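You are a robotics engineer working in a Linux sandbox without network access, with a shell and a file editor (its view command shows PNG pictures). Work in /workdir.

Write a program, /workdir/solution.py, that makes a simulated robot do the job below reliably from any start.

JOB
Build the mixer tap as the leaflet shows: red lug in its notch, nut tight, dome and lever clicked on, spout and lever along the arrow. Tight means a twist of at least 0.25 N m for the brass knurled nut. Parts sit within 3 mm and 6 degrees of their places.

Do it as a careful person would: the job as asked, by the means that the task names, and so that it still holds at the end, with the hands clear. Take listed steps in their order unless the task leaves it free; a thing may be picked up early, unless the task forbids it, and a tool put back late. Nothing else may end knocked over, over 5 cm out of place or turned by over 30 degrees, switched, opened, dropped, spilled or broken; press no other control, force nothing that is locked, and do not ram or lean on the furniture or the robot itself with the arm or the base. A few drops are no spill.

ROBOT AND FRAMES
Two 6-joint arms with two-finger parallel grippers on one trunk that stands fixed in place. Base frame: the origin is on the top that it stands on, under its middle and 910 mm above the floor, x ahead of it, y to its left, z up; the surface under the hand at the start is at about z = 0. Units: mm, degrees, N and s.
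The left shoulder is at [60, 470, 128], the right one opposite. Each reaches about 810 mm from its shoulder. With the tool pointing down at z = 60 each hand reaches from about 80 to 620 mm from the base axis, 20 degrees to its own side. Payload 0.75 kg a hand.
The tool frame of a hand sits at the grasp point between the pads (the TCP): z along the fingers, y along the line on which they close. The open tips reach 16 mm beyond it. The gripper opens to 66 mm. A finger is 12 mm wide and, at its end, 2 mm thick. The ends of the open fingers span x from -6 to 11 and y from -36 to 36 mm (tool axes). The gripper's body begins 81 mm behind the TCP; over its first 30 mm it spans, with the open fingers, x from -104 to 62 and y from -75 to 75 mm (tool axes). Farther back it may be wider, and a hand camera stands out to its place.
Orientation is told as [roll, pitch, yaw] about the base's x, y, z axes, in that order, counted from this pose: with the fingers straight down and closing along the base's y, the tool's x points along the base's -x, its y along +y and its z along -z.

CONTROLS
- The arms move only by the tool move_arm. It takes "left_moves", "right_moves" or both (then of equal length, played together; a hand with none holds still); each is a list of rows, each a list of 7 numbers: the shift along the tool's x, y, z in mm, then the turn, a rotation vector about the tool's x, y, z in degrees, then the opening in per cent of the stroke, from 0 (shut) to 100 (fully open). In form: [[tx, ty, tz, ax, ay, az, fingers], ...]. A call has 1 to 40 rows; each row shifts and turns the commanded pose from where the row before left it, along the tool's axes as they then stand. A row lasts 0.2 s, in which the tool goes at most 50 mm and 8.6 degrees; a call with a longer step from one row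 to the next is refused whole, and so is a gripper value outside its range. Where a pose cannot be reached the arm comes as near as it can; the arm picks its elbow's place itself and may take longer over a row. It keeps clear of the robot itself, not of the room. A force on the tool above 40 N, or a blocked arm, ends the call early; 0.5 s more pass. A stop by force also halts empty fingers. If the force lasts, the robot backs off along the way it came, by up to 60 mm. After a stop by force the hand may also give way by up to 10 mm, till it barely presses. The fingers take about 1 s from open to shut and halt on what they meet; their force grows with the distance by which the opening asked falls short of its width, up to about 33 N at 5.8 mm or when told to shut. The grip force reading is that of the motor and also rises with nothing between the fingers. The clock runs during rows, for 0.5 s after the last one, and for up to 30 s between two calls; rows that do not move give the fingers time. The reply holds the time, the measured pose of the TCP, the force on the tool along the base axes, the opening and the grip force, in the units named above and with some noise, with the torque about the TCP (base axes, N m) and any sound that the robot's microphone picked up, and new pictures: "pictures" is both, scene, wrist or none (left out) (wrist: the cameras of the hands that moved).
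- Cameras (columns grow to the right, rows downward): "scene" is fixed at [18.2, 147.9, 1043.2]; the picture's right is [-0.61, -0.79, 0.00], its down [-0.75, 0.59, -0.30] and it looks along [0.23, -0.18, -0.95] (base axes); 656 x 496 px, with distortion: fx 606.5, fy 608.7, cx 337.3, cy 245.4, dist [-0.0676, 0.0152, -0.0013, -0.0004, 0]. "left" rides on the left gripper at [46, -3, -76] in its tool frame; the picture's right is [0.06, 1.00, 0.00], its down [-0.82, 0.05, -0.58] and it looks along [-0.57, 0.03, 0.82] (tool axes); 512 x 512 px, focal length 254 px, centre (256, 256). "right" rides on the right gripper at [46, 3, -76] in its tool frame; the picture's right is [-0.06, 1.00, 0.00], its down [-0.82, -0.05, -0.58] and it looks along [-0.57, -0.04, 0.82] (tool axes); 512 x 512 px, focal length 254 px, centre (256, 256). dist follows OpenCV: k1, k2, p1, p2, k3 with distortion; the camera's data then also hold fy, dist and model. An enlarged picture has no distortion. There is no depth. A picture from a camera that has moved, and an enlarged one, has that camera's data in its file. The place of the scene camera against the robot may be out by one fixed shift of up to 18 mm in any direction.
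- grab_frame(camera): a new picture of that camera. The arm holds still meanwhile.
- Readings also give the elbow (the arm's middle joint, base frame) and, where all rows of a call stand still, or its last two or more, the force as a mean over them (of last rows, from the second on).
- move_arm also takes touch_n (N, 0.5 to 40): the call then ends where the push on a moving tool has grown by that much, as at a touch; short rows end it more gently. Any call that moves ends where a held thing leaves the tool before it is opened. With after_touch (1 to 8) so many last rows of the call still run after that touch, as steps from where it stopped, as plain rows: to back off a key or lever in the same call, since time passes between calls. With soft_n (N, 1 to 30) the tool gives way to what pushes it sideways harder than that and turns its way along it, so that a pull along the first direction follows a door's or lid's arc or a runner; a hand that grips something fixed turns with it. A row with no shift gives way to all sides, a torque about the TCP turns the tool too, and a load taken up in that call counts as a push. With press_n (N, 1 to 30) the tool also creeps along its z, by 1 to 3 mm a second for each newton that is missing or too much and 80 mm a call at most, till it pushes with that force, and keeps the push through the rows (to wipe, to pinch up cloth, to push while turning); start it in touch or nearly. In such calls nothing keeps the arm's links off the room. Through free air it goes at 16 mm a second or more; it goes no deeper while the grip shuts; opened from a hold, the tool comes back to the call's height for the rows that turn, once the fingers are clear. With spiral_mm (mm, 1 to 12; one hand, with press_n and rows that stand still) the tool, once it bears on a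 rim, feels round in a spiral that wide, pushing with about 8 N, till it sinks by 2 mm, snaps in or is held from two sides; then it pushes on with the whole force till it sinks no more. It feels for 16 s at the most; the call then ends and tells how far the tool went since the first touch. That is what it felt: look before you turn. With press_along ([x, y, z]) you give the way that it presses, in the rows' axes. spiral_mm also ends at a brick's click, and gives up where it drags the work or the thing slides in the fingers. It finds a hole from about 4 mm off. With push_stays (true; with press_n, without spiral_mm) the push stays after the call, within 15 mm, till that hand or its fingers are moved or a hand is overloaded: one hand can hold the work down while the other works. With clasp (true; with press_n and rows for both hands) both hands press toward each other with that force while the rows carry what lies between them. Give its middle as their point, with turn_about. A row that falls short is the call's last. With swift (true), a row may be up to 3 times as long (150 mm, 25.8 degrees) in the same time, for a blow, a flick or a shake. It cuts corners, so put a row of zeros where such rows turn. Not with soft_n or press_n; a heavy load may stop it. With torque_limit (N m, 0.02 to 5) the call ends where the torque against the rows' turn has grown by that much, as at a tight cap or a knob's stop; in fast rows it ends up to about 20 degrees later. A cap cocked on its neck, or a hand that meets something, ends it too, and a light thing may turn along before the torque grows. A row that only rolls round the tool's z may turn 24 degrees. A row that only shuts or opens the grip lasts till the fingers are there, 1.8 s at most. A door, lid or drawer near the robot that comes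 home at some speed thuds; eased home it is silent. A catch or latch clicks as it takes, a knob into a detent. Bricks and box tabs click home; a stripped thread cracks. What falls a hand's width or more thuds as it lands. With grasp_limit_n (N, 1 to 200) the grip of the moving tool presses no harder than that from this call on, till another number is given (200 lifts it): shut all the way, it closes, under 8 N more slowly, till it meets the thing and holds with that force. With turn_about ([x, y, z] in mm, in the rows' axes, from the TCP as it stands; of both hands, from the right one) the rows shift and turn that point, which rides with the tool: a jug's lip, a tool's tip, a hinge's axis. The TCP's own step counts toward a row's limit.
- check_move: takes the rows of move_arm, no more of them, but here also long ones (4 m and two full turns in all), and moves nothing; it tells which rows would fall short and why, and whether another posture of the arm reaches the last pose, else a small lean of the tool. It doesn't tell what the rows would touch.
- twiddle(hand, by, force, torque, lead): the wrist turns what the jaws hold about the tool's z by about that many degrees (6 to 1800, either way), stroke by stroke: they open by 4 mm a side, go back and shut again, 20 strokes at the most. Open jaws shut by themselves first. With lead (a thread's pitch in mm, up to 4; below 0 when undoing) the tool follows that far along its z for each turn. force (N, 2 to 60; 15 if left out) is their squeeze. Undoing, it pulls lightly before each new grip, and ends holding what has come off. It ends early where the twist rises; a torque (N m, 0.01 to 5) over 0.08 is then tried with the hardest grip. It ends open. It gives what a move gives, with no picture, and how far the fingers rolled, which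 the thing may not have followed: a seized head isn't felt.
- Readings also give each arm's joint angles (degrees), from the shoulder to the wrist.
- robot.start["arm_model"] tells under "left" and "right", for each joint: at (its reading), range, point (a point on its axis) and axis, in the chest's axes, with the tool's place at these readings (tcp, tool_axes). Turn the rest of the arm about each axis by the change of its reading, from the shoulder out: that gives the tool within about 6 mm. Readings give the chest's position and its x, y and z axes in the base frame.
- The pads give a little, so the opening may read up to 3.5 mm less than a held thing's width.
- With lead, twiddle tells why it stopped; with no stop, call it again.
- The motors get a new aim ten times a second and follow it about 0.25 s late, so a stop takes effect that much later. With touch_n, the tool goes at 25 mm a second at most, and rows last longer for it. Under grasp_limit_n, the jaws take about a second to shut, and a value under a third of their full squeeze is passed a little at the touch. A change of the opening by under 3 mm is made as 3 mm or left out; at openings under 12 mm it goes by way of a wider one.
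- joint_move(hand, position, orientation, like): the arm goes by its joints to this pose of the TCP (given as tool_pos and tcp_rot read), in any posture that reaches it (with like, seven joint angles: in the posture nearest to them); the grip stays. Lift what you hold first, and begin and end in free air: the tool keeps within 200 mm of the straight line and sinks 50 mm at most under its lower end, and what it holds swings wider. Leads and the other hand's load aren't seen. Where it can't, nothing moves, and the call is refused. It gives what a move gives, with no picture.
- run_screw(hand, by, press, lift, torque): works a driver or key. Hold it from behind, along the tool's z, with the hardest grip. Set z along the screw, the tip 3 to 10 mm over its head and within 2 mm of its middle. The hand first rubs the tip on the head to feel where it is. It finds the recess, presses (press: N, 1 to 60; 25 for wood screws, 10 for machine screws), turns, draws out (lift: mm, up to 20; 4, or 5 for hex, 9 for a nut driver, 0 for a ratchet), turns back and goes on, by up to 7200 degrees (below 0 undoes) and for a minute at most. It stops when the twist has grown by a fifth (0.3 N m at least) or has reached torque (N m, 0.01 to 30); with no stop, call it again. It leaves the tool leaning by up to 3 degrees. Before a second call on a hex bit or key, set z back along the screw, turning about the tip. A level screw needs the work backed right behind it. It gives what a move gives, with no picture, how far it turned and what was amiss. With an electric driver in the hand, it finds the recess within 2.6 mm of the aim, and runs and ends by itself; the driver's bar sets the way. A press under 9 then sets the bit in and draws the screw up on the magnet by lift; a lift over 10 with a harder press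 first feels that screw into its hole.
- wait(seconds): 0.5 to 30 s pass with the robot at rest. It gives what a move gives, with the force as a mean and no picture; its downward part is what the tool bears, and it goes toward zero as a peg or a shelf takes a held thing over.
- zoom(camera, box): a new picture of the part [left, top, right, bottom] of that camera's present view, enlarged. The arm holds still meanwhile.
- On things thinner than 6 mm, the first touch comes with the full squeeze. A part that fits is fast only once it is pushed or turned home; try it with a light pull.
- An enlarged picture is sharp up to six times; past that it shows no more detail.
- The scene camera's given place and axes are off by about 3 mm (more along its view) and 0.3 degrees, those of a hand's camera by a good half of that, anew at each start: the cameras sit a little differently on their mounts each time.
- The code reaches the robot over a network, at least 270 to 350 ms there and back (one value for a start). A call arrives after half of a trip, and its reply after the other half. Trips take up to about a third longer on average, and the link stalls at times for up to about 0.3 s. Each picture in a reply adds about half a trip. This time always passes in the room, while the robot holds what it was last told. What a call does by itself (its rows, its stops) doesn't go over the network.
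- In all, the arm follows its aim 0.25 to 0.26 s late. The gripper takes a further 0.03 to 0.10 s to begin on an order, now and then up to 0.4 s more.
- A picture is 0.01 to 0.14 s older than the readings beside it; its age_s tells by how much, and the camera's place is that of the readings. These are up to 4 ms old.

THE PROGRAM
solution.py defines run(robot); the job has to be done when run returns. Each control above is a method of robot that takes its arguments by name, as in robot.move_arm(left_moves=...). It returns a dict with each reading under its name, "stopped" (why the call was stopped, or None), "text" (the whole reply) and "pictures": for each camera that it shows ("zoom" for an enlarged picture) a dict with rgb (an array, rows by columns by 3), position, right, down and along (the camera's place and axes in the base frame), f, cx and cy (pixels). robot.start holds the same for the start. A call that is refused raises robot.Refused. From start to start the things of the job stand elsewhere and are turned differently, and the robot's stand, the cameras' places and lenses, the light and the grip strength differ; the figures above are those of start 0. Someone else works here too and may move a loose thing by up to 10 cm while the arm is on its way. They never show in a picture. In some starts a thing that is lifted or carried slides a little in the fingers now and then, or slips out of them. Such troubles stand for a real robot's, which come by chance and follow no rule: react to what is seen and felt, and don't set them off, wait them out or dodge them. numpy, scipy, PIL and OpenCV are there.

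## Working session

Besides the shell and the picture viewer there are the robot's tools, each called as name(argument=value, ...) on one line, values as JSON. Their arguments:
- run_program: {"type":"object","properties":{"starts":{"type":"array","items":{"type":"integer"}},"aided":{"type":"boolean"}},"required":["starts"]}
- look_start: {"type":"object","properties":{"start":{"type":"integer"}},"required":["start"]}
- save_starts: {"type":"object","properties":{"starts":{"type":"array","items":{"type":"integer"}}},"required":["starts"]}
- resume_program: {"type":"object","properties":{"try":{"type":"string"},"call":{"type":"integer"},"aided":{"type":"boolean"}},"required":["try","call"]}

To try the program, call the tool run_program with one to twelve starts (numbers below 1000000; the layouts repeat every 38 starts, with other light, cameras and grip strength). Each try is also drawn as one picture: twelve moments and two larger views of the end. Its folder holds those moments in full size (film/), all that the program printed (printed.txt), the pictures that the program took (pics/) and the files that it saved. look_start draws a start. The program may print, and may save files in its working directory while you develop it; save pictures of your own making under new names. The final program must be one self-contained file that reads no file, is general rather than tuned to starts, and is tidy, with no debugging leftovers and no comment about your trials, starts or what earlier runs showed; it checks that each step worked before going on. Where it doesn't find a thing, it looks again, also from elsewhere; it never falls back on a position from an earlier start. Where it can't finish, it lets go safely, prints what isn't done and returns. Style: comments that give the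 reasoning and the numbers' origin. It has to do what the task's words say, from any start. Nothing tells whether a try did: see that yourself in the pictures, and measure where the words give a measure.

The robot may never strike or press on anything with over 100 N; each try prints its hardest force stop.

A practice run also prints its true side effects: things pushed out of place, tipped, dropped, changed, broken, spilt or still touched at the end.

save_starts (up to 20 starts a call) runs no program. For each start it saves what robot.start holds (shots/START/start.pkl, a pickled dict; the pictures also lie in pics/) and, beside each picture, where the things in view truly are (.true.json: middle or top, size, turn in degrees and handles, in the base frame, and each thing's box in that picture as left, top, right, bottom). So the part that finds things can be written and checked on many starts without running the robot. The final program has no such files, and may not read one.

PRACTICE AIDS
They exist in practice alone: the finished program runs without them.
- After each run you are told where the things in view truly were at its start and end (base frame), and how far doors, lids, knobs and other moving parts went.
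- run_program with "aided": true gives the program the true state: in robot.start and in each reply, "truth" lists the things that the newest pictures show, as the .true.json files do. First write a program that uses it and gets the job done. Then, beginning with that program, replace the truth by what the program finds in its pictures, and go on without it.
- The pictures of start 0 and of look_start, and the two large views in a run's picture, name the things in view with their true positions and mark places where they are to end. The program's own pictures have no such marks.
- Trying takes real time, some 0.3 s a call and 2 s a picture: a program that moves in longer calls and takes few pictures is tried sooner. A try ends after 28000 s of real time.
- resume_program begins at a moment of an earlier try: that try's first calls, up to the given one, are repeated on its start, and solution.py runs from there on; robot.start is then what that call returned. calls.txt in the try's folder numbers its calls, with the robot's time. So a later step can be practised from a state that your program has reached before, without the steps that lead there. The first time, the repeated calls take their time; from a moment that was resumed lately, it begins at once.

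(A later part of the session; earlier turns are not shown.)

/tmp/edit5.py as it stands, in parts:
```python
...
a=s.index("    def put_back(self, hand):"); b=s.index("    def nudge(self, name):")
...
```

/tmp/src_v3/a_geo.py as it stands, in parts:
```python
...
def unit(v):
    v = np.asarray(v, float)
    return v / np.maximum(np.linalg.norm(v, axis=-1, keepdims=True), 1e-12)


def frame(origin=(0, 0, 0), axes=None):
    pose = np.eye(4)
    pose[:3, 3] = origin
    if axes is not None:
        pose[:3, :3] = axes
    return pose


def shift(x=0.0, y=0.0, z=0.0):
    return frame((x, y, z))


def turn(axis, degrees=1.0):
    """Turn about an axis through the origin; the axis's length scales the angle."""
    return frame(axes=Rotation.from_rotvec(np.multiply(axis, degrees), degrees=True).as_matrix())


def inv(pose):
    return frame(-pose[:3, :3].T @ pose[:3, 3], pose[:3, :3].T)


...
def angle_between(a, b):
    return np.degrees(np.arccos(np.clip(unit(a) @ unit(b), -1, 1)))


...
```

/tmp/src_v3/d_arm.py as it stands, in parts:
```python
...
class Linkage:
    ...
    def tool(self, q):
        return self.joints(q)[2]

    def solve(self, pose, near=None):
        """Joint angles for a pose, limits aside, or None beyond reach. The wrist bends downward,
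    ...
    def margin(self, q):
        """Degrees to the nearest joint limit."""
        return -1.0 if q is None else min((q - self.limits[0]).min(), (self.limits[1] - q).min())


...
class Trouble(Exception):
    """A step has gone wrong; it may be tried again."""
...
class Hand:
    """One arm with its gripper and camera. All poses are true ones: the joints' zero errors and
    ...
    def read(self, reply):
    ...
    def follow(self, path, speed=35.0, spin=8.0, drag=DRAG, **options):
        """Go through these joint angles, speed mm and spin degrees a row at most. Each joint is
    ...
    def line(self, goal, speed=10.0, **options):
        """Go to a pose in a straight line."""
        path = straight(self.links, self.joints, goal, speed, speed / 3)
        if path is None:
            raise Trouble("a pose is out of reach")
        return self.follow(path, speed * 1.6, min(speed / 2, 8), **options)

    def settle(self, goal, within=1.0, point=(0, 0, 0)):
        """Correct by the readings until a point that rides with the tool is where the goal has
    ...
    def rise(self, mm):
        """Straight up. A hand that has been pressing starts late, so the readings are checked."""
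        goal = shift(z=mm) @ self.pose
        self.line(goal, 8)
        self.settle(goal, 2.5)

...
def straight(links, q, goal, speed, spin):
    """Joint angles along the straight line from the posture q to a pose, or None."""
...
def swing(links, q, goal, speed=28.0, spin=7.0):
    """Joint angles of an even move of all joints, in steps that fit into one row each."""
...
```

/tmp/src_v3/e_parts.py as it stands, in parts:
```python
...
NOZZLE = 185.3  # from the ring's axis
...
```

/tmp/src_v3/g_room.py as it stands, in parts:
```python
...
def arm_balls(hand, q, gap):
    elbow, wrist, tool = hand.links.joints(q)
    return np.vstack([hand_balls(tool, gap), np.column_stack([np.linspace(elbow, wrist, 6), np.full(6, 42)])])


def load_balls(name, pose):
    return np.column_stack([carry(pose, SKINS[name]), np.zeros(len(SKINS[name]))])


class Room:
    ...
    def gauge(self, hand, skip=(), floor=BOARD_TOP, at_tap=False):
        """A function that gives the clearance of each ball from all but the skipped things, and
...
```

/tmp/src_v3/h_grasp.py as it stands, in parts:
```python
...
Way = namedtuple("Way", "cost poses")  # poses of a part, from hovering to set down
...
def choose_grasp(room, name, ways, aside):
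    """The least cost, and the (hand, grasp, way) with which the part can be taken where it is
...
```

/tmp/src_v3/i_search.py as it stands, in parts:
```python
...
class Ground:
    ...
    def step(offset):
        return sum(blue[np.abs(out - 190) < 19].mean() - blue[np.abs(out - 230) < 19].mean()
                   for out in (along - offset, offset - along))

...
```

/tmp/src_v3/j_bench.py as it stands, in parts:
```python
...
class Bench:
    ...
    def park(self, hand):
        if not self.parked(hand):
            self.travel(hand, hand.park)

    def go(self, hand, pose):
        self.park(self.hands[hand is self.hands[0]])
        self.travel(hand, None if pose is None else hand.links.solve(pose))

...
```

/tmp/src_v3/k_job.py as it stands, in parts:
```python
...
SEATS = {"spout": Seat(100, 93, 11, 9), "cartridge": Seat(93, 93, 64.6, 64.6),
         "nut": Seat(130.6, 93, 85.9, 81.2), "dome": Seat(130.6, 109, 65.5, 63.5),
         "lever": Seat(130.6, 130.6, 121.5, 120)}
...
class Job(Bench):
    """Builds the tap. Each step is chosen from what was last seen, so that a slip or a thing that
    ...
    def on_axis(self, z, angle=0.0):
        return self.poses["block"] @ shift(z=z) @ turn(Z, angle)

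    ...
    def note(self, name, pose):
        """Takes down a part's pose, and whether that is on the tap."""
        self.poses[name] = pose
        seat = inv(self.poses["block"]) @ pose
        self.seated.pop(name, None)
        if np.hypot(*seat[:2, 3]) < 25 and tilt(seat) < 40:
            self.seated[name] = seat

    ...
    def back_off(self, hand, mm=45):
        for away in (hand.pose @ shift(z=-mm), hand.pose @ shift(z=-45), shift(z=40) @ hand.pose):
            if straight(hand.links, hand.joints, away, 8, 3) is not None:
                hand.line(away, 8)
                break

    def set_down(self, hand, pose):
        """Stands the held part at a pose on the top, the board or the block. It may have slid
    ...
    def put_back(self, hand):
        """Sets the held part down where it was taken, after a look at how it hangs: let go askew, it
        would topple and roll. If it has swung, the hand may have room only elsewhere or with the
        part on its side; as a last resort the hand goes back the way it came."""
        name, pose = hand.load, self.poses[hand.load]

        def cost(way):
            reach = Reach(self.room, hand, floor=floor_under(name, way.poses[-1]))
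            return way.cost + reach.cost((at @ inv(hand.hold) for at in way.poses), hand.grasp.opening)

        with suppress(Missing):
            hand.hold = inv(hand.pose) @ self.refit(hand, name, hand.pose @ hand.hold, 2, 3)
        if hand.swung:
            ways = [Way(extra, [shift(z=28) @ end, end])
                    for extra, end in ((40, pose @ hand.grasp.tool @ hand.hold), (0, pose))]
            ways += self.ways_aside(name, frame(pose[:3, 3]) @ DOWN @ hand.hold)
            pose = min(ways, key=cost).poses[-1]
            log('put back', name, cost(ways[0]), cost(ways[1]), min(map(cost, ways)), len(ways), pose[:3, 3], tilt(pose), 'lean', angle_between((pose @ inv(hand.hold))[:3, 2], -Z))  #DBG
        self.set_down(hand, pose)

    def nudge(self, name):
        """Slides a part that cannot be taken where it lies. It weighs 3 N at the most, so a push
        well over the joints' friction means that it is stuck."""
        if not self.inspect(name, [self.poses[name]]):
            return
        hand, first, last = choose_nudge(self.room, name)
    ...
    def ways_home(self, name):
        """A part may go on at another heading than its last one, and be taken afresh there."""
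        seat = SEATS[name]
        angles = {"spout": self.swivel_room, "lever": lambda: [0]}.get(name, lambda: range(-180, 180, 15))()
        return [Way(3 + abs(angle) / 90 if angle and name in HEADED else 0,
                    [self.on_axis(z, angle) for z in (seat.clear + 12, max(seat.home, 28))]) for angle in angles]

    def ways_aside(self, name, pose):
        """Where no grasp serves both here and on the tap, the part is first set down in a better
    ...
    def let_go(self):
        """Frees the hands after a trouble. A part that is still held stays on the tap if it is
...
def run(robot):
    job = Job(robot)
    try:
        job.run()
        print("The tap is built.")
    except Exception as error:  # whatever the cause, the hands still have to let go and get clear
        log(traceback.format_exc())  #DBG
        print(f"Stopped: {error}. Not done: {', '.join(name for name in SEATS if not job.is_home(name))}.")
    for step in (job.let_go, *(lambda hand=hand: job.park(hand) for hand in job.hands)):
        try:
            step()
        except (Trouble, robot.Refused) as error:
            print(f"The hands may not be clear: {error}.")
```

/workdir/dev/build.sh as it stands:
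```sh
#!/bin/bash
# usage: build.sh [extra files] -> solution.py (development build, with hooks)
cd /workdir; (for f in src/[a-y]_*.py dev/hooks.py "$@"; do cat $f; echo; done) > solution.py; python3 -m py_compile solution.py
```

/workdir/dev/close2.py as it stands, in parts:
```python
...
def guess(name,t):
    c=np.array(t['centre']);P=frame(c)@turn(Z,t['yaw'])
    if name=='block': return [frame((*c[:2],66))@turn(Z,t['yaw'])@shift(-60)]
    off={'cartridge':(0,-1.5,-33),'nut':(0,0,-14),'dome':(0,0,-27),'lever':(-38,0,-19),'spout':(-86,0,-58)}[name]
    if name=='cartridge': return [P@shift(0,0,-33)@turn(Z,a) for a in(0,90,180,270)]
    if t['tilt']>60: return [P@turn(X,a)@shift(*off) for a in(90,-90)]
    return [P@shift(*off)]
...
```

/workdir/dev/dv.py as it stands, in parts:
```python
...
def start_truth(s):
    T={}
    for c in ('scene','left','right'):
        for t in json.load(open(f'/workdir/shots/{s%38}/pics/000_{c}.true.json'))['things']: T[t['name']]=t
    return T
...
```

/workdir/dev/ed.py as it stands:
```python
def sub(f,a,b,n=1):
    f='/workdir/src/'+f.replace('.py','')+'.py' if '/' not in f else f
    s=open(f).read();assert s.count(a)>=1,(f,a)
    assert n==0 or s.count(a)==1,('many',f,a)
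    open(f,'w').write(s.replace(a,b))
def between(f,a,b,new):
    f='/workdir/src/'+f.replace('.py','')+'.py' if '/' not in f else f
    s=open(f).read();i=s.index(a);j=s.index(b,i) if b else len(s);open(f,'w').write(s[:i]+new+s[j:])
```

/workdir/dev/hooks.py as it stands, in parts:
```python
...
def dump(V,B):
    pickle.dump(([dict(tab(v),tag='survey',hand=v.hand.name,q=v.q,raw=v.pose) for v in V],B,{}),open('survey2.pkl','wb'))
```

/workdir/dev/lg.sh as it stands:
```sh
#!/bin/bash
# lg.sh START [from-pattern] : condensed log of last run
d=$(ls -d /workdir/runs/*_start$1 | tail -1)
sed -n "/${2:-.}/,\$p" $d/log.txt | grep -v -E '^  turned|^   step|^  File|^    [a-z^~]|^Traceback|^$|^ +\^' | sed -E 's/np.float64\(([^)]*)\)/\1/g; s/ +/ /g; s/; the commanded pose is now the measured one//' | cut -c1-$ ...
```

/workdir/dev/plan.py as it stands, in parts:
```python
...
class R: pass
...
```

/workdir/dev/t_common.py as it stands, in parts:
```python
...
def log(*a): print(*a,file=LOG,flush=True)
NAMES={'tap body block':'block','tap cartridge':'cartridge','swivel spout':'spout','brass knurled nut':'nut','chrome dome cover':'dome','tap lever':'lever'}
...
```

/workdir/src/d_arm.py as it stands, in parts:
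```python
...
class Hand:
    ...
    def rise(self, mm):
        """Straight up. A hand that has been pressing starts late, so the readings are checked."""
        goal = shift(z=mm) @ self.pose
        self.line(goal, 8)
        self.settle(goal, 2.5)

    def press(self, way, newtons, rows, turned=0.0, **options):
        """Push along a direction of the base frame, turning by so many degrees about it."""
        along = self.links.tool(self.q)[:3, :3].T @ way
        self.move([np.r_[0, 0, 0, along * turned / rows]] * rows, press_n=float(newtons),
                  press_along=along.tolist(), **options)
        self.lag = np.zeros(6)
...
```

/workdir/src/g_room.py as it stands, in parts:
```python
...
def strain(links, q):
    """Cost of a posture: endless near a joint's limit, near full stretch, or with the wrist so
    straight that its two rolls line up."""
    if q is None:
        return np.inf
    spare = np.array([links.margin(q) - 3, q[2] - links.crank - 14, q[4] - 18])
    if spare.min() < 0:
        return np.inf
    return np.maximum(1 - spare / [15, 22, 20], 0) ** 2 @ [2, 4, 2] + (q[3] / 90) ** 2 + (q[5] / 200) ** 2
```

View /workdir/v/p.png

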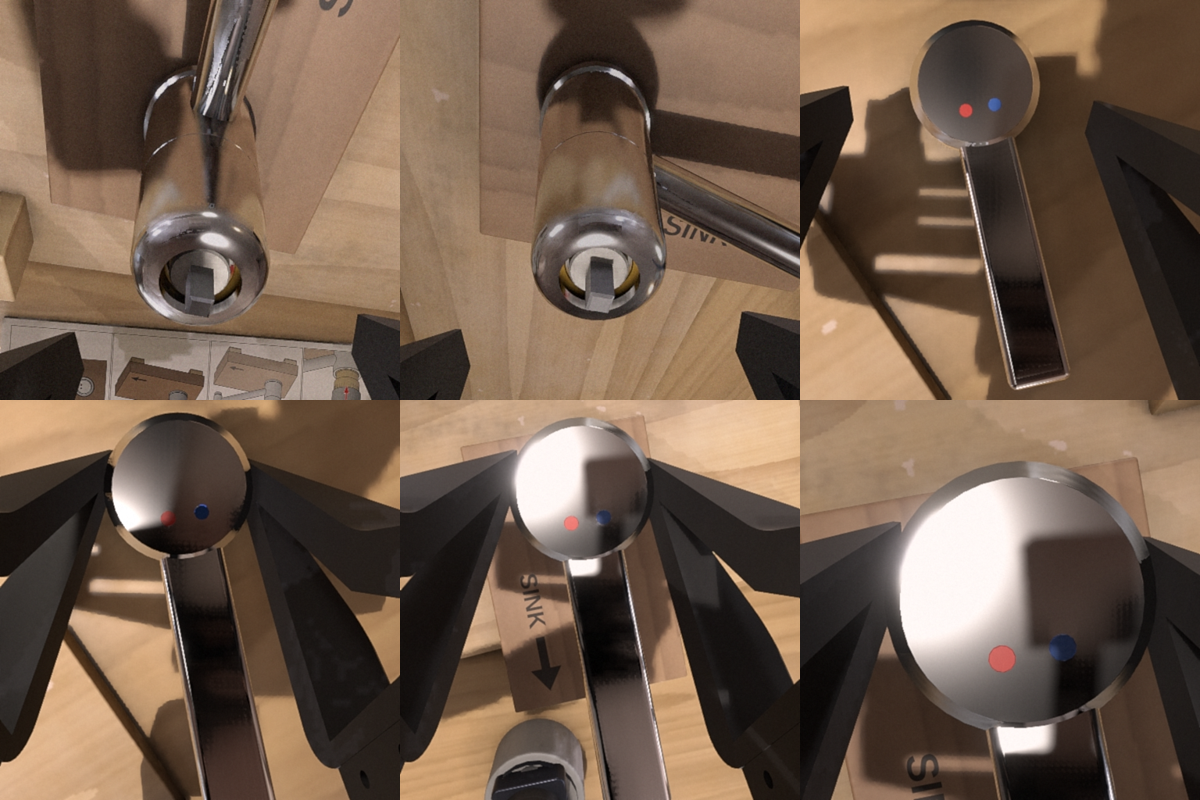

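run_program(starts=[1068,1052])

```text
start 1068: the program ran to its end; ended at 1033 s after 375 calls; force stops 0; side effects: none; picture: runs/053_start1068/film.png
truly, at the start (base frame, mm): tap body block middle [226.0, -80.0, 84.0], turned -178.0 degrees; tap cartridge middle [318.0, 94.0, 42.0], turned -14.0 degrees; swivel spout middle [273.0, -244.0, 33.0], turned 168.0 degrees; brass knurled nut middle [393.0, 350.0, 19.0], turned -12.0 degrees; chrome dome cover middle [279.0, 181.0, 36.0], turned -86.0 degrees; tap lever middle [230.0, 386.0, 19.0], turned -17.0 degrees; tap parts board middle [288.0, -14.0, 40.0], turned -86.0 degrees; tap leaflet middle [595.0, -3.0, 133.0], turned -82.0 degrees
truly, at the end (base frame, mm): tap body block middle [233.0, -78.0, 84.0], turned -178.0 degrees; tap cartridge middle [293.0, -74.0, 164.0], turned -179.0 degrees; swivel spout middle [208.0, -78.0, 133.0], turned -178.0 degrees; brass knurled nut middle [293.0, -75.0, 161.0], turned 135.0 degrees; chrome dome cover middle [293.0, -75.0, 157.0], turned -70.0 degrees; tap lever middle [255.0, -76.0, 205.0], turned -179.0 degrees
Trying again: the nut is not where it should be.
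The nut is tight at 0.61 N m.
The tap is built.

start 1052: the program ran to its end; ended at 994 s after 367 calls; force stops 0; side effects: none; picture: runs/053_start1052/film.png
truly, at the start (base frame, mm): tap body block middle [252.0, -44.0, 84.0], turned -14.0 degrees; tap cartridge middle [163.0, 171.0, 42.0], turned 17.0 degrees; swivel spout middle [264.0, -287.0, 30.0], turned 19.0 degrees; brass knurled nut middle [306.0, 272.0, 23.0], turned -22.0 degrees; chrome dome cover middle [273.0, 187.0, 36.0], turned -67.0 degrees; tap lever middle [426.0, 208.0, 28.0], turned -82.0 degrees; tap parts board middle [290.0, -13.0, 40.0], turned -91.0 degrees; tap leaflet middle [591.0, 25.0, 133.0], turned -84.0 degrees
truly, at the end (base frame, mm): tap body block middle [252.0, -40.0, 84.0], turned -15.0 degrees; tap cartridge middle [193.0, -25.0, 164.0], turned -14.0 degrees; swivel spout middle [277.0, -46.0, 133.0], turned -15.0 degrees; brass knurled nut middle [194.0, -24.0, 161.0], turned -109.0 degrees; chrome dome cover middle [194.0, -24.0, 157.0], turned -79.0 degrees; tap lever middle [230.0, -35.0, 205.0], turned -17.0 degrees
The nut is tight at 0.53 N m.
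The tap is built.
```

```bash
cd /workdir; cat > solution.py <<'EOF'
import pickle
def run(robot):
    s=robot.start
    print({k:v for k,v in s.items() if k.startswith('left') or k.startswith('chest')})
    print([r for r in s['arm_model']['left']['range']])
    pickle.dump({k:v for k,v in s.items() if k!='pictures'},open('stuck.pkl','wb'))
EOF
cat dev/dv.py | head -20
```

```text
import sys,json,pickle,glob,time
for _f in sorted(glob.glob('/workdir/src/[a-y]_*.py')): exec(compile(open(_f).read(),_f,'exec'))
from PIL import Image
np.set_printoptions(precision=2,suppress=True,linewidth=170)
def loadpic(f):
    p=json.load(open(f[:-4]+'.json'))
    for k in('position','right','down','along'): p[k]=np.array(p[k])
    p['rgb']=np.array(Image.open(f).convert('RGB')); return p
def overlay(view,items,s=1,step=1.0,gamma=.75,text=None,crop=None):
    im=(255*(view.rgb/255.)**gamma).astype(np.uint8)
    im=cv2.resize(im,None,fx=s,fy=s,interpolation=cv2.INTER_CUBIC)
    cols=[(0,255,0),(255,0,255),(0,255,255),(255,255,0),(255,0,0),(80,80,255)]
    allu=[]
    for k,(sh,T) in enumerate(items):
        P,D,w,_=seen_edges(sh,carry(inv(T),view.pose[:3,3]),step)
        u=view.project(carry(T,P));u=u[view.shows(u)]*s;allu.append(u)
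        for x,y in u.astype(int): im[y,x]=cols[k%6]
    if crop is not None and len(np.vstack(allu)):
        u=np.vstack(allu);c=(u.min(0)+u.max(0))/2;h=int(max(u.max(0)-u.min(0))/2+20)
        im=np.pad(im,((h,h),(h,h),(0,0)))[int(c[1]):int(c[1])+2*h,int(c[0]):int(c[0])+2*h]
```

resume_program(try="runs/052_start1068", call=434)

```text
start 1068: the program ran to its end; ended at 1127 s after 0 calls; force stops 0; side effects: tap lever is still touched; picture: runs/054_start1068/film.png
truly, at the start (base frame, mm): tap body block middle [226.0, -80.0, 84.0], turned -178.0 degrees; tap cartridge middle [318.0, 94.0, 42.0], turned -14.0 degrees; swivel spout middle [273.0, -244.0, 33.0], turned 168.0 degrees; brass knurled nut middle [393.0, 350.0, 19.0], turned -12.0 degrees; chrome dome cover middle [279.0, 181.0, 36.0], turned -86.0 degrees; tap lever middle [230.0, 386.0, 19.0], turned -17.0 degrees; tap parts board middle [288.0, -14.0, 40.0], turned -86.0 degrees; tap leaflet middle [595.0, -3.0, 133.0], turned -82.0 degrees
truly, at the end (base frame, mm): tap body block middle [229.0, -80.0, 84.0], turned -179.0 degrees; tap cartridge middle [290.0, -78.0, 164.0], turned -179.0 degrees; swivel spout middle [204.0, -81.0, 133.0], turned -179.0 degrees; brass knurled nut middle [289.0, -79.0, 161.0], turned -164.0 degrees; chrome dome cover middle [289.0, -79.0, 157.0], turned -139.0 degrees; tap lever middle [250.0, -84.0, 219.0], turned -179.0 degrees; tap parts board middle [289.0, -14.0, 40.0], turned -86.0 degrees; tap leaflet middle [595.0, -3.0, 133.0], turned -82.0 degrees
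{'left_tool_pos': [280.6, -90.9, 226.6], 'left_tcp_rot': [1.6, 35.1, 168.3], 'left_force': [-1.5, 3.7, -1.6], 'left_wrist_torque': [-0.03, 0.03, 0.01], 'left_finger_gap': 43.8, 'left_grip_force': 33.6, 'left_joint angles': [78.4, 47.6, 0.0, 22.1, -31.2, 92.5, -120.3], 'left_elbow': [112.9, 214.2, 286.1], "left joints allow a turn about the tool's z of": [50.0, -300.0], 'chest position': [0.0, -0.1, 128.0], 'chest axes': [[1.0, 0.0, 0.0], [0.0, 1.0, 0.0], [0.0, 0.0, 1.0]]}
[[-175.0, 175.0], [-104.0, 70.0], [0.0, 0.0], [2.0, 178.0], [-175.0, 175.0], [-105.0, 126.0], [-175.0, 175.0]]
```

```bash
cd /workdir; cp dev/final_v3.py solution.py
```

```text
(no output)
```

```bash
cd /workdir; ls dev | tr '\n' ' '; echo; W=130 dev/lg.sh 1068 2>/dev/null | head -0; grep -E "^choose|^stroke" runs/053_start1068/log.txt | sed -E 's/np.float64\(([^)]*)\)/\1/g'; ls -t dev/plan*.py 2>/dev/null | head -1 | xargs -r cat; sed -n 20,60p dev/dv.py; cat dev/hooks.py
```

```text
absent.py absent2.py base.py blockfits.pkl brief.sh build.sh chaos.py chaos2.py clicks.py close1.py close2.py close3.py close4.py closeposes.pkl det0.py det1.py det2.py det3.py det4.py det5.py det6.py det7.py det8.py det9.py dv.py ed.py err2.py errmodel.py ev1.py final.py final1.py final_v1.py final_v2.py final_v3.py geom.py hooks.py insp1.py lay.py leaf.py leaf2.py leaf3.py leaf4.py leaf5.py lg.sh mem.py mont.py nudge.py ortho.py par.sh peek.py plan.py plan2.py plan3.py plan4.py post1.py probe2.py probe3.py rim.py rim2.py seat.py seat2.py showp.py spoutonly.py sum.sh sv.py swing1.py swing2.py swing3.py swivel.py t_close.py t_common.py t_fric.py t_probe.py t_settle.py t_survey.py t_x1.py tab.py tips.py yaws.sh 
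choose spout  5.78 ('right', 19.4, 'lean', 81, 'way', 0)
stroke spout 6 65.21 ('right', 'lean', 0.0, 'arc', 6)
choose cartridge  1.75 ('right', 35.2, 'lean', 20, 'way', 0)
choose nut  1.97 ('left', 48.7, 'lean', 25, 'way', 0)
choose nut  3.8 ('left', 48.7, 'lean', 32, 'way', 0)
stroke nut -300 353.05 ('right', 'lean', 0.0, 'arc', -300)
choose dome  2.22 ('left', 55.2, 'lean', 25, 'way', 0)
choose lever  7.05 ('left', 45, 'lean', 32, 'way', 0)
stroke lever 0 59.76 ('right', 'lean', 0.0, 'arc', 0)
exec(open('/workdir/dev/plan.py').read().split('for s in')[0])
# parts that have come to rest against the block or the robot's foot
rng=np.random.default_rng(int(sys.argv[1]))
for it in range(int(sys.argv[2])):
    s=int(rng.integers(38));r=R();r.start=pickle.load(open(f'/workdir/shots/{s}/start.pkl','rb'));T={NAMES.get(k,k):v for k,v in start_truth(s).items()}
    j=Job(r);OUT.clear();t0=time.time()
    for n in T:
        if n!='board': j.poses[n+"'s room"*(n=='leaflet')]=guess(n,T[n])[0]
    j.poses['post']=frame((*T['board']['centre'][:2],9))@turn(Z,T['board']['yaw'])@shift(202,103) if 'board' in T else shift(392,-212,9)
    n=['nut','nut','cartridge','dome','lever'][it%5]
    for m in SEATS:
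        if m==n: break
        j.note(m,j.on_axis(SEATS[m].home))
    st=STANCES[n][n=='cartridge':];st=st[int(rng.integers(len(st)))][0]
    while True:
        xy=rng.uniform((60,-120),(470,480));P=shift(*xy)@turn(Z,rng.uniform(0,360))@resting(n,st@turn(Z,rng.uniform(0,360)*(n=='cartridge')),9*(xy[0]>150))
        pts=carry(P,SKINS[n])
        g=[min(clear_of(S,pts+k*Z).min() for k in (0,25)) for S in (j.room.solids([n]),placed(SHAPES['block'],j.poses['block']),FIXTURES)]
        if g[0]>0: break
    j.poses[n]=P;res=[]
    for k in range(6):
        cc,c=choose_grasp(j.room,n,j.ways_home(n),False)
        if cc>12:
            oc,o=choose_grasp(j.room,n,j.ways_aside(n),True)
            if o is not None and (c is None or oc<cc+3 and not k):
                E=o[2].poses[-1];res.append('aside%.0f(%s w%.0f/%.0f t%.0f d%.0f)'%(oc,o[0].name[0],o[1].width,o[1].opening,tilt(E),np.linalg.norm(middle_of(n,E)[:2]-middle_of(n,j.poses[n])[:2])))
                if n=='lever':
                    m=middle_of(n,E)
                    if tilt(E)<50: E=shift(*m[:2])@turn(Z,yaw(E))@resting(n,UPRIGHT,9)
                    elif tilt(E)<125: E=shift(*m[:2])@turn(Z,yaw(E))@resting(n,STANCES[n][2+int((frame_zx((0,0,0),Z,E[:3,0])[:3,1]@E[:3,2])>0)][0],9)
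                j.poses[n]=E;continue
        if c is None:
            try:
                t1=time.time();h,a,b=choose_nudge(j.room,n);w=(b-a)[:3,3];j.poses[n]=frame(w-10*unit(w))@j.poses[n];res.append('NUDGE(%s %s %.0fs)'%(h.name[0],w[:2].round(),time.time()-t1));continue
            except Trouble: pass
        res.append('home%.0f'%cc if c else 'NONE');break
    print(s,n,xy.round(),'t%.0f'%tilt(P),'gaps %.0f %.0f'%tuple(g[1:]),*res,'%.0fs'%(time.time()-t0),flush=True)
        im=np.pad(im,((h,h),(h,h),(0,0)))[int(c[1]):int(c[1])+2*h,int(c[0]):int(c[0])+2*h]
        im=cv2.resize(im,(crop,crop),interpolation=cv2.INTER_AREA)
    im=np.ascontiguousarray(im)
    if text: cv2.putText(im,text,(3,14),0,.5,(0,255,0),1)
    return im
def grid(ims,cols,out):
    h=max(i.shape[0] for i in ims);w=max(i.shape[1] for i in ims)
    W=np.zeros((h*((len(ims)+cols-1)//cols),w*min(cols,len(ims)),3),np.uint8)
    for k,i in enumerate(ims): W[h*(k//cols):h*(k//cols)+i.shape[0],w*(k%cols):w*(k%cols)+i.shape[1]]=i
    Image.fromarray(W).save('/workdir/v/'+out+'.png')
def start_truth(s):
    T={}
    for c in ('scene','left','right'):
        for t in json.load(open(f'/workdir/shots/{s%38}/pics/000_{c}.true.json'))['things']: T[t['name']]=t
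    return T
def lastrun(s): return sorted(glob.glob(f'/workdir/runs/*_start{s}'))[-1]
import pickle,os,time,traceback
np.set_printoptions(precision=2,suppress=True,linewidth=190)
LOG=open('log.txt','w')
def log(*a): print(*[round(float(x),2) if isinstance(x,(float,np.floating)) else x for x in a],file=LOG,flush=True)
NAMES={'tap body block':'block','tap cartridge':'cartridge','swivel spout':'spout','brass knurled nut':'nut','chrome dome cover':'dome','tap lever':'lever','tap leaflet':'leaflet','tap parts board':'board'}
def truth(r): return {NAMES.get(t['name'],t['name']):t for t in r.get('truth',[])}
def tab(view): return {'rgb':view.rgb,'f':view.f,'cx':view.centre[0],'cy':view.centre[1],'pose':view.pose,'free':np.packbits(view.free)}
PICS=open('pics.pkl','wb')
def keep(tag,v,items): pickle.dump((tag,tab(v),[(n,p) for n,p in items]),PICS);PICS.flush()
def extra(r): return [l for l in r['text'].split('\n') if l and not any(l.startswith(k) for k in('time_s','stops so','stopped in','left_','right_','chest','left joints','right joints'))]
def txt(h):
    r=h.reply
    return f"t={r['time_s']} gap={h.gap} F={h.force.round(1)} T={h.torque}"
def heard(h):
    if h.reply['stopped'] or extra(h.reply): log('    !!',txt(h),h.reply['stopped'],extra(h.reply))
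def guess(name,t):
    c=np.array(t['centre']);P=frame(c)@turn(Z,t['yaw'])
    if name=='block': return [frame((*c[:2],BLOCK_TOP))@turn(Z,t['yaw'])@shift(-60)]
    if name=='leaflet': return [frame((*c[:2],0))@turn(Z,t['yaw']+90)@shift(-96.5)]
    off={'cartridge':(0,1.5,-33),'nut':(0,0,-14),'dome':(0,0,-27),'lever':(-38,0,-19),'spout':(-86,0,-58)}[name]
    if t['tilt']>60: return [P@turn(X,a)@shift(*off) for a in(90,-90)]
    return [P@shift(*off)]
def dump(V,B):
    pickle.dump(([dict(tab(v),tag='survey',hand=v.hand.name,q=v.q,raw=v.pose) for v in V],B,{}),open('survey2.pkl','wb'))
```

```bash
cd /workdir; cat dev/plan.py
```

```text
exec(open('/workdir/dev/dv.py').read())
import os;os.chdir('/tmp');exec(open('/workdir/dev/hooks.py').read())
OUT=[]
def log(*a): OUT.append(' '.join(str(round(float(x),1) if isinstance(x,(float,np.floating)) else x) for x in a))
class R: pass
for s in map(int,sys.argv[1:]):
    r=R();r.start=pickle.load(open(f'/workdir/shots/{s}/start.pkl','rb'));T={NAMES.get(k,k):v for k,v in start_truth(s).items()}
    j=Job(r);OUT.clear();t0=time.time()
    for n in T:
        if n!='board': j.poses[n+"'s room"*(n=='leaflet')]=guess(n,T[n])[0]
    j.poses['post']=frame((*T['board']['centre'][:2],9))@turn(Z,T['board']['yaw'])@shift(202,103) if 'board' in T else shift(392,-212,9)
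    if T['spout']['tilt']<20: j.poses['post']=j.poses['spout']@shift(NOZZLE)
    for n in SEATS:
        if n in T:
            for P in guess(n,T[n]):
                j.poses[n]=P
                cc,c=choose_grasp(j.room,n,j.ways_home(n),False)
                if cc>12: choose_grasp(j.room,n,j.ways_aside(n),True);continue
                a=yaw(inv(j.poses['block'])@c[2].poses[-1]) if n in HEADED else 0
                if n=='spout' and (abs(a)>1 or c[1].width<30):
                    j.note(n,j.on_axis(60,a));k=choose_stroke(j.room,n,[g for g in grasps(n) if g.cost<3],j.on_axis(11,a),-a);j.seated.pop(n)
        j.note(n,j.on_axis(SEATS[n].home))
        if n=='spout': j.fast.add(n);choose_stroke(j.room,n,swivel_grasps(),j.poses[n],-4)
        if n=='nut': choose_stroke(j.room,n,[g for g in grasps(n) if g.cost<3],j.poses[n],-300)
    import re
    print(s,f'{time.time()-t0:.0f}s',re.sub(r"np.float64|[(),']|choose |lean |way |ight|eft|\.0\b| 19.4| 54.4| 35.2| 48.7| 55.2| 45\b|tridge|troke",'',' | '.join(OUT)),flush=True)
```

```bash
cd /workdir; cat > dev/plan5.py <<'EOF'
exec(open('/workdir/dev/plan.py').read().split('for s in')[0])
LIM,SPAN,WT=map(float,sys.argv[1:4])
def strain(links,q):
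    if q is None: return np.inf
    spare=np.array([links.margin(q)-3,q[2]-links.crank-LIM,q[4]-18])
    if spare.min()<0: return np.inf
    return np.maximum(1-spare/[15,SPAN,20],0)**2@[2,WT,2]+(q[3]/90)**2+(q[5]/200)**2
def bend(h,P): return h.links.solve(P)[2]-h.links.crank
for s in range(38):
    r=R();r.start=pickle.load(open(f'/workdir/shots/{s}/start.pkl','rb'));T={NAMES.get(k,k):v for k,v in start_truth(s).items()}
    j=Job(r);res=[]
    for n in T:
        if n!='board': j.poses[n+"'s room"*(n=='leaflet')]=guess(n,T[n])[0]
    j.poses['post']=frame((*T['board']['centre'][:2],9))@turn(Z,T['board']['yaw'])@shift(202,103) if 'board' in T else shift(392,-212,9)
    if T['spout']['tilt']<20: j.poses['post']=j.poses['spout']@shift(NOZZLE)
    for n in SEATS:
        if n in T:
            tag=''
            for k in range(3):
                cc,c=choose_grasp(j.room,n,j.ways_home(n),False)
                if cc>12:
                    oc,o=choose_grasp(j.room,n,j.ways_aside(n,j.poses[n]),True)
                    if o is not None and (c is None or oc<cc+3 and not k):
                        tag+='A';j.poses[n]=o[2].poses[-1];continue
                break
            if c is None: res.append(n[:3]+tag+' NONE')
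            else:
                b=min(bend(c[0],P@c[1].tool) for P in [j.poses[n],*c[2].poses])
                if b<32 or tag: res.append('%s%s %s c%.0f b%.0f l%.0f'%(n[:3],tag,c[0].name[0],cc,b,angle_between(c[1].tool[:3,2],-Z)))
        j.note(n,j.on_axis(SEATS[n].home))
    if res: print(s,' | '.join(res),flush=True)
EOF
(timeout 560 python3 dev/plan5.py 14 22 4 > /tmp/p5a.txt 2>&1 &); timeout 560 python3 dev/plan5.py 20 18 12 > /tmp/p5b.txt 2>&1; sleep 5; cat /tmp/p5a.txt; echo ----; cat /tmp/p5b.txt
```

```text
1 nut l c2 b29 l8 | lev l c3 b28 l8
2 nut l c5 b25 l32 | dom l c3 b29 l35 | lev l c9 b18 l32
4 dom l c2 b27 l25 | lev l c8 b16 l32
5 carA l c9 b43 l32 | nut l c2 b30 l8 | lev l c3 b27 l10
7 carA l c0 b46 l8
10 nut l c5 b24 l32 | dom r c3 b31 l16
11 lev l c4 b28 l20
14 nut l c2 b31 l8
18 car l c3 b24 l20 | lev l c3 b32 l8
20 nut l c2 b30 l10 | lev l c3 b30 l10
22 carA l c1 b59 l8
23 dom l c1 b30 l16
26 dom l c0 b31 l8
27 dom l c2 b30 l25 | lev l c6 b22 l32
30 nut l c1 b31 l0
31 spo r c4 b31 l32
32 carA l c6 b28 l32
33 nut l c3 b31 l20 | lev l c5 b25 l32
35 car l c3 b29 l20 | dom l c1 b29 l16
----
5 carA l c9 b43 l32
7 carA l c0 b46 l8
22 carA l c1 b59 l8
32 carA l c8 b43 l32
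```

```bash
cd /workdir; sed -i 's/if b<32 or tag:/if b<32 or tag or cc>3.5 and n!="spout":/' dev/plan5.py; time ( (timeout 560 python3 dev/plan5.py 18 18 8 > /tmp/p5a.txt 2>&1 &); timeout 560 python3 dev/plan5.py 20 18 12 > /tmp/p5b.txt 2>&1; sleep 5); cat /tmp/p5a.txt; echo ----; cat /tmp/p5b.txt
```

```text
1 lev l c4 b45 l20
2 nut l c7 b27 l32 | dom l c4 b29 l35 | lev l c12 b45 l45
4 nut l c4 b37 l32 | lev l c9 b37 l45
5 carA l c9 b43 l32
7 carA l c0 b46 l8
10 nut l c7 b25 l32 | lev l c11 b42 l45
11 lev l c5 b38 l32
12 car l c6 b51 l32
18 car l c4 b29 l32 | lev l c3 b32 l8
22 carA l c1 b59 l8
27 car l c11 b41 l32 | nut l c4 b37 l32 | dom l c2 b30 l25 | lev l c9 b40 l45
28 car l c10 b37 l45 | nut l c5 b35 l32 | lev l c5 b34 l32
29 car l c10 b42 l45 | nut l c4 b35 l32 | lev l c4 b35 l32
32 carA l c7 b28 l32
33 nut l c4 b31 l20 | lev l c7 b25 l32
35 car l c4 b35 l25
----
1 lev l c4 b45 l20
2 nut l c9 b42 l45 | dom l c5 b49 l45 | lev l c12 b45 l45
4 nut l c4 b37 l32 | lev l c9 b37 l45
5 carA l c9 b43 l32
7 carA l c0 b46 l8
10 nut l c8 b43 l45 | lev l c11 b42 l45
11 nut l c4 b33 l20 | lev l c5 b38 l32
12 car l c6 b51 l32
18 car l c5 b36 l20 | lev l c4 b34 l10
22 carA l c1 b59 l8
27 car l c11 b41 l32 | nut l c4 b40 l32 | lev l c9 b40 l45
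28 car l c10 b37 l45 | nut l c5 b34 l32 | lev l c5 b34 l32
29 car l c10 b42 l45 | nut l c4 b42 l32 | lev l c4 b43 l32
32 carA l c8 b43 l32
33 nut l c4 b40 l32 | lev l c9 b41 l45
35 car l c4 b35 l25
real	0m57.088s
user	0m51.257s
sys	0m0.093s
```

```bash
cd /workdir; python3 - <<'EOF'
exec(open('/workdir/dev/ed.py').read())
sub('d_arm','''        """Straight up. A hand that has been pressing starts late, so the readings are checked."""
        goal = shift(z=mm) @ self.pose
        self.line(goal, 8)
        self.settle(goal, 2.5)
''','''        """Straight up. A hand that has been pressing starts late, so the readings are checked.
        At the end of the arm's reach the shoulder alone makes a short rise, which tilts the tool little."""
        goal = shift(z=mm) @ self.pose
        if mm <= 40 and straight(self.links, self.joints, goal, 8, 3) is None:
            out = max(np.hypot(*(goal[:3, 3] - self.links.shoulder)[:2]), 300)
            self.follow(swing(self.links, self.joints, self.joints - [0, np.degrees(mm / out), 0, 0, 0, 0], 8))
        else:
            self.line(goal, 8)
            self.settle(goal, 2.5)
''')
sub('k_job','''        for away in (hand.pose @ shift(z=-mm), hand.pose @ shift(z=-45), shift(z=40) @ hand.pose):
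            if straight(hand.links, hand.joints, away, 8, 3) is not None:
                hand.line(away, 8)
                break
''','''        for away in (hand.pose @ shift(z=-mm), hand.pose @ shift(z=-45)):
            if straight(hand.links, hand.joints, away, 8, 3) is not None:
                hand.line(away, 8)
                return
        hand.rise(40)
''')
sub('k_job','''        if hand.swung:
            ways = [Way(extra, [shift(z=28) @ end, end])
                    for extra, end in ((40, pose @ hand.grasp.tool @ hand.hold), (0, pose))]
''','''        ways = [Way(extra, [shift(z=28) @ end, end])
                for extra, end in ((40, pose @ hand.grasp.tool @ hand.hold), (0, pose))]
        if hand.swung or cost(ways[1]) == np.inf:
''')
sub('k_job','''#DBG
        self.set_down(hand, pose)
''','''#DBG
        try:
            self.set_down(hand, pose)
        except Trouble:
            hand.barred.append(pose @ inv(hand.hold))  # another place is chosen next
            raise
''')
sub('g_room','''    """Cost of a posture: endless near a joint's limit, near full stretch, or with the wrist so
    straight that its two rolls line up."""''','''    """Cost of a posture: endless near a joint's limit, with the wrist so straight that its two
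    rolls line up, or near full stretch. An elbow bent by 22 degrees leaves 11 mm for corrections."""''')
sub('g_room','q[2] - links.crank - 14,','q[2] - links.crank - 22,')
sub('g_room','spare / [15, 22, 20]','spare / [15, 14, 20]')
sub('k_job','''    for step in (job.let_go, *(lambda hand=hand: job.park(hand) for hand in job.hands)):
        try:
            step()
        except (Trouble, robot.Refused) as error:
            print(f"The hands may not be clear: {error}.")''','''    for _ in range(5):
        try:
            job.let_go()
            for hand in job.hands:
                job.park(hand)
            return
        except (Trouble, robot.Refused) as error:
            print(f"The hands are not yet clear: {error}.")''')
EOF
python3 - <<'EOF'
exec(open('/workdir/dev/dv.py').read())
import pickle
class R: pass
r=R();r.start=pickle.load(open('/workdir/shots/4/start.pkl','rb'))
h=Hand(r,'left');L=h.links;print(L.upper,L.fore,L.crank,[(b,round(L.upper+L.fore-np.sqrt(L.upper**2+L.fore**2+2*L.upper*L.fore*np.cos(np.radians(b))),1)) for b in (11,14,22,30)])
q=np.array([78.4,47.6,22.1,-31.2,92.5,-120.3]);a=L.tool(q);b=L.tool(q-[0,np.degrees(20/600),0,0,0,0]);print(a[:3,3],(b-a)[:3,3],straight(L,q,shift(z=20)@a,8,3) is None)
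EOF
sed -n '/def put_back/,/def nudge/p' src/k_job.py; python3 dev/plan5.py 22 14 4
```

```text
305.8941810495911 299.9496291046215 11.22514957164217 [(11, np.float64(2.8)), (14, np.float64(4.5)), (22, np.float64(11.1)), (30, np.float64(20.6))]
[280.71 -91.16 227.21] [-0.73  3.57 19.74] True
    def put_back(self, hand):
        """Sets the held part down where it was taken, after a look at how it hangs: let go askew, it
        would topple and roll. If it has swung, the hand may have room only elsewhere or with the
        part on its side; as a last resort the hand goes back the way it came."""
        name, pose = hand.load, self.poses[hand.load]

        def cost(way):
            reach = Reach(self.room, hand, floor=floor_under(name, way.poses[-1]))
            return way.cost + reach.cost((at @ inv(hand.hold) for at in way.poses), hand.grasp.opening)

        with suppress(Missing):
            hand.hold = inv(hand.pose) @ self.refit(hand, name, hand.pose @ hand.hold, 2, 3)
        ways = [Way(extra, [shift(z=28) @ end, end])
                for extra, end in ((40, pose @ hand.grasp.tool @ hand.hold), (0, pose))]
        if hand.swung or cost(ways[1]) == np.inf:
            ways += self.ways_aside(name, frame(pose[:3, 3]) @ DOWN @ hand.hold)
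            pose = min(ways, key=cost).poses[-1]
            log('put back', name, cost(ways[0]), cost(ways[1]), min(map(cost, ways)), len(ways), pose[:3, 3], tilt(pose), 'lean', angle_between((pose @ inv(hand.hold))[:3, 2], -Z))  #DBG
        try:
            self.set_down(hand, pose)
        except Trouble:
            hand.barred.append(pose @ inv(hand.hold))  # another place is chosen next
            raise

    def nudge(self, name):
1 lev l c4 b30 l10
2 nut l c6 b27 l32 | dom l c4 b29 l35 | lev l c12 b45 l45
4 nut l c4 b37 l32 | lev l c9 b37 l45
5 carA l c9 b43 l32
7 carA l c0 b46 l8
10 nut l c7 b25 l32 | lev l c11 b42 l45
11 lev l c5 b38 l32
12 car l c6 b51 l32
18 car l c4 b29 l32 | lev l c3 b32 l8
22 carA l c1 b59 l8
23 dom l c1 b30 l16
27 car l c11 b41 l32 | nut l c4 b37 l32 | dom l c2 b30 l25 | lev l c9 b40 l45
28 car l c10 b37 l45 | nut l c5 b35 l32 | lev l c5 b34 l32
29 car l c10 b42 l45 | nut l c4 b35 l32 | lev l c4 b35 l32
32 carA l c7 b28 l32
33 nut l c4 b31 l20 | lev l c7 b25 l32
35 car l c4 b29 l20
```

```bash
cd /workdir; python3 - <<'EOF'
exec(open('/workdir/dev/ed.py').read())
sub('k_job','''would topple and roll. If it has swung, the hand may have room only elsewhere or with the
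        part on its side; as a last resort the hand goes back the way it came."""''','''would topple and roll. If it has shifted in the fingers, the hand may have room only elsewhere
        or with the part on its side; as a last resort the hand goes back the way it came."""''')
EOF
cat > dev/chaos3.py <<'EOF'
# development only: stretches the arm fully with a part in hand, and fails a first set-down
STRETCH={'nut':1,'lever':1,'spout':1}; DOWNFAIL={'nut':1,'spout':1}
_hover,_set_down=Job.hover,Job.set_down
def hover(self,hand,angle,t):
    n=hand.load
    if STRETCH.get(n):
        STRETCH[n]-=1
        L=hand.links;P=self.on_axis(SEATS[n].clear+60,angle)@inv(hand.hold)
        w=P[:3,3]-L.hand*P[:3,2]-L.shoulder
        P=frame(unit(w)*(L.upper+L.fore-2.5)-w)@P
        ok=self.room.gauge(hand)(np.vstack([arm_balls(hand,L.solve(P),66),load_balls(n,P@hand.hold)])).min()
        log('CHAOS stretch',n,P[:3,3],ok,L.margin(L.solve(P)))
        if ok>15 and L.margin(L.solve(P))>2: self.go(hand,P)
        log('CHAOS now',hand.joints,straight(L,hand.joints,shift(z=20)@hand.pose,8,3) is None)
        DOWNFAIL[n]=-DOWNFAIL.get(n,0)
        raise Trouble('a pose is out of reach')
    return _hover(self,hand,angle,t)
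def set_down(self,hand,pose):
    if DOWNFAIL.get(hand.load,0)<0:
        DOWNFAIL[hand.load]=0;log('CHAOS set-down fails');raise Trouble('no clear way (chaos)')
    return _set_down(self,hand,pose)
Job.hover,Job.set_down=hover,set_down
EOF
dev/build.sh dev/chaos3.py; echo $((118%38)) $((116%38)) $((124%38)) $((141%38)) $((154%38))
```

```text
4 2 10 27 2
```

run_program(starts=[118,154,124,141])

```text
start 118: the program ran to its end; ended at 2470 s after 820 calls; force stops 0; side effects: none; picture: runs/055_start118/film.png
truly, at the start (base frame, mm): tap body block middle [226.0, -80.0, 84.0], turned -178.0 degrees; tap cartridge middle [318.0, 94.0, 42.0], turned -14.0 degrees; swivel spout middle [273.0, -244.0, 33.0], turned 168.0 degrees; brass knurled nut middle [393.0, 350.0, 19.0], turned -12.0 degrees; chrome dome cover middle [279.0, 181.0, 36.0], turned -86.0 degrees; tap lever middle [230.0, 386.0, 19.0], turned -17.0 degrees; tap parts board middle [288.0, -14.0, 40.0], turned -86.0 degrees; tap leaflet middle [595.0, -3.0, 133.0], turned -82.0 degrees
truly, at the end (base frame, mm): tap body block middle [228.0, -77.0, 84.0], turned -178.0 degrees; tap cartridge middle [288.0, -74.0, 164.0], turned -177.0 degrees; swivel spout middle [203.0, -78.0, 133.0], turned -178.0 degrees; brass knurled nut middle [288.0, -75.0, 161.0], turned 66.0 degrees; chrome dome cover middle [288.0, -75.0, 157.0], turned 92.0 degrees; tap lever middle [234.0, 589.0, 19.0], turned -108.0 degrees
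Trying again: a pose is out of reach.
Trying again: no clear way (chaos).
Trying again: a pose is out of reach.
Trying again: no clear way (chaos).
The nut is tight at 0.53 N m.
Trying again: a pose is out of reach.
Stopped: the lever is not home. Not done: lever.

start 154: the program ran to its end; ended at 1770 s after 653 calls; force stops 0; side effects: none; picture: runs/055_start154/film.png
truly, at the start (base frame, mm): tap body block middle [311.0, -44.0, 84.0], turned 130.0 degrees; tap cartridge middle [137.0, 216.0, 42.0], turned 67.0 degrees; swivel spout middle [315.0, -331.0, 25.0], turned -67.0 degrees; brass knurled nut middle [272.0, 260.0, 23.0], turned -61.0 degrees; chrome dome cover middle [321.0, 180.0, 36.0], turned -168.0 degrees; tap lever middle [388.0, 283.0, 28.0], turned 156.0 degrees; tap parts board middle [285.0, -31.0, 40.0], turned -87.0 degrees; tap leaflet middle [587.0, 4.0, 133.0], turned -95.0 degrees
truly, at the end (base frame, mm): tap body block middle [317.0, -43.0, 84.0], turned 131.0 degrees; tap cartridge middle [358.0, -87.0, 164.0], turned 130.0 degrees; swivel spout middle [299.0, -24.0, 133.0], turned 133.0 degrees; brass knurled nut middle [357.0, -88.0, 161.0], turned -159.0 degrees; chrome dome cover middle [357.0, -88.0, 157.0], turned -67.0 degrees; tap lever middle [331.0, -59.0, 205.0], turned 132.0 degrees
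Trying again: a pose is out of reach.
Trying again: no clear way (chaos).
Trying again: a pose is out of reach.
Trying again: no clear way (chaos).
The nut is tight at 0.54 N m.
Trying again: a pose is out of reach.
Trying again: the robot keeps its arm from going there.
The tap is built.

start 124: the program ran to its end; ended at 1345 s after 521 calls; force stops 0; side effects: none; picture: runs/055_start124/film.png
truly, at the start (base frame, mm): tap body block middle [277.0, -82.0, 84.0], turned 61.0 degrees; tap cartridge middle [184.0, 117.0, 42.0], turned -111.0 degrees; swivel spout middle [230.0, -308.0, 30.0], turned -14.0 degrees; brass knurled nut middle [223.0, 298.0, 19.0], turned -91.0 degrees; chrome dome cover middle [283.0, 111.0, 36.0], turned 89.0 degrees; tap lever middle [338.0, 367.0, 19.0], turned 121.0 degrees; tap parts board middle [296.0, -62.0, 40.0], turned -90.0 degrees; tap leaflet middle [597.0, -79.0, 133.0], turned -102.0 degrees
truly, at the end (base frame, mm): tap body block middle [277.0, -80.0, 84.0], turned 61.0 degrees; tap cartridge middle [250.0, -133.0, 164.0], turned 60.0 degrees; swivel spout middle [289.0, -58.0, 133.0], turned 61.0 degrees; chrome dome cover middle [248.0, -133.0, 157.0], turned 105.0 degrees; tap lever middle [267.0, -99.0, 205.0], turned 61.0 degrees
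Trying again: a pose is out of reach.
Trying again: no clear way (chaos).
Trying again: the robot keeps its arm from going there.
Trying again: a pose is out of reach.
Trying again: no clear way (chaos).
The nut is tight at 0.54 N m.
Trying again: a pose is out of reach.
The tap is built.

start 141: the program ran to its end; ended at 1525 s after 542 calls; force stops 0; side effects: tap lever is still touched; picture: runs/055_start141/film.png
truly, at the start (base frame, mm): tap body block middle [233.0, -72.0, 84.0], turned -177.0 degrees; tap cartridge middle [89.0, 291.0, 18.0], turned 90.0 degrees; swivel spout middle [281.0, -315.0, 25.0], turned 118.0 degrees; brass knurled nut middle [255.0, 333.0, 19.0], turned -143.0 degrees; chrome dome cover middle [181.0, 177.0, 36.0], turned 173.0 degrees; tap lever middle [340.0, 240.0, 28.0], turned 9.0 degrees; tap parts board middle [265.0, -26.0, 40.0], turned -94.0 degrees; tap leaflet middle [599.0, -95.0, 133.0], turned -87.0 degrees
truly, at the end (base frame, mm): tap body block middle [236.0, -70.0, 84.0], turned -177.0 degrees; tap cartridge middle [296.0, -66.0, 164.0], turned -179.0 degrees; swivel spout middle [210.0, -73.0, 133.0], turned -176.0 degrees; brass knurled nut middle [296.0, -67.0, 161.0], turned 54.0 degrees; chrome dome cover middle [296.0, -67.0, 157.0], turned 156.0 degrees; tap lever middle [460.0, 94.0, 90.0], turned -70.0 degrees; tap parts board middle [266.0, -25.0, 40.0], turned -94.0 degrees; tap leaflet middle [618.0, -85.0, 133.0], turned -92.0 degrees
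s its arm from going there.
Trying again: stopped in row 40 (left hand): the arm was blocked; the commanded pose is now the measured one.
Trying again: stopped in row 23 (left hand): the arm was blocked; the commanded pose is now the measured one.
Trying again: stopped in row 24 (left hand): the arm was blocked; the commanded pose is now the measured one.
Trying again: stopped in row 30 (left hand): the arm was blocked; the commanded pose is now the measured one.
Trying again: stopped in row 18 (left hand): the arm was blocked; the commanded pose is now the measured one.
Trying again: the robot keeps its arm from going there.
Trying again: the robot keeps its arm from going there.
Trying again: the robot keeps its arm from going there.
Trying again: the robot keeps its arm from going there.
Trying again: the robot keeps its arm from going there.
Trying again: stopped in row 21 (left hand): the arm was blocked; the commanded pose is now the measured one.
Trying again: the robot keeps its arm from going there.
Trying again: stopped in row 18 (left hand): the arm was blocked; the commanded pose is now the measured one.
Trying again: stopped in row 14 (left hand): the arm was blocked; the commanded pose is now the measured one.
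Trying again: the robot keeps its arm from going there.
Trying again: stopped in row 19 (left hand): the arm was blocked; the commanded pose is now the measured one.
Trying again: the robot keeps its arm from going there.
Trying again: stopped in row 22 (left hand): the arm was blocked; the commanded pose is now the measured one.
Trying again: stopped in row 28 (left hand): the arm was blocked (hand on something outside); the commanded pose is now the measured one.
Trying again: stopped in row 26 (left hand): the arm was blocked; the commanded pose is now the measured one.
Trying again: the robot keeps its arm from going there.
Stopped: the lever is not home. Not done: lever.
The hands are not yet clear: stopped in row 32 (left hand): the arm was blocked; the commanded pose is now the measured one.
The hands are not yet clear: stopped in row 23 (left hand): the arm was blocked; the commanded pose is now the measured one.
The hands are not yet clear: the robot keeps its arm from going there.
The hands are not yet clear: stopped in row 33 (left hand): the arm was blocked; the commanded pose is now the measured one.
The hands are not yet clear: stopped in row 29 (left hand): the arm was blocked; the commanded pose is now the measured one.
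```

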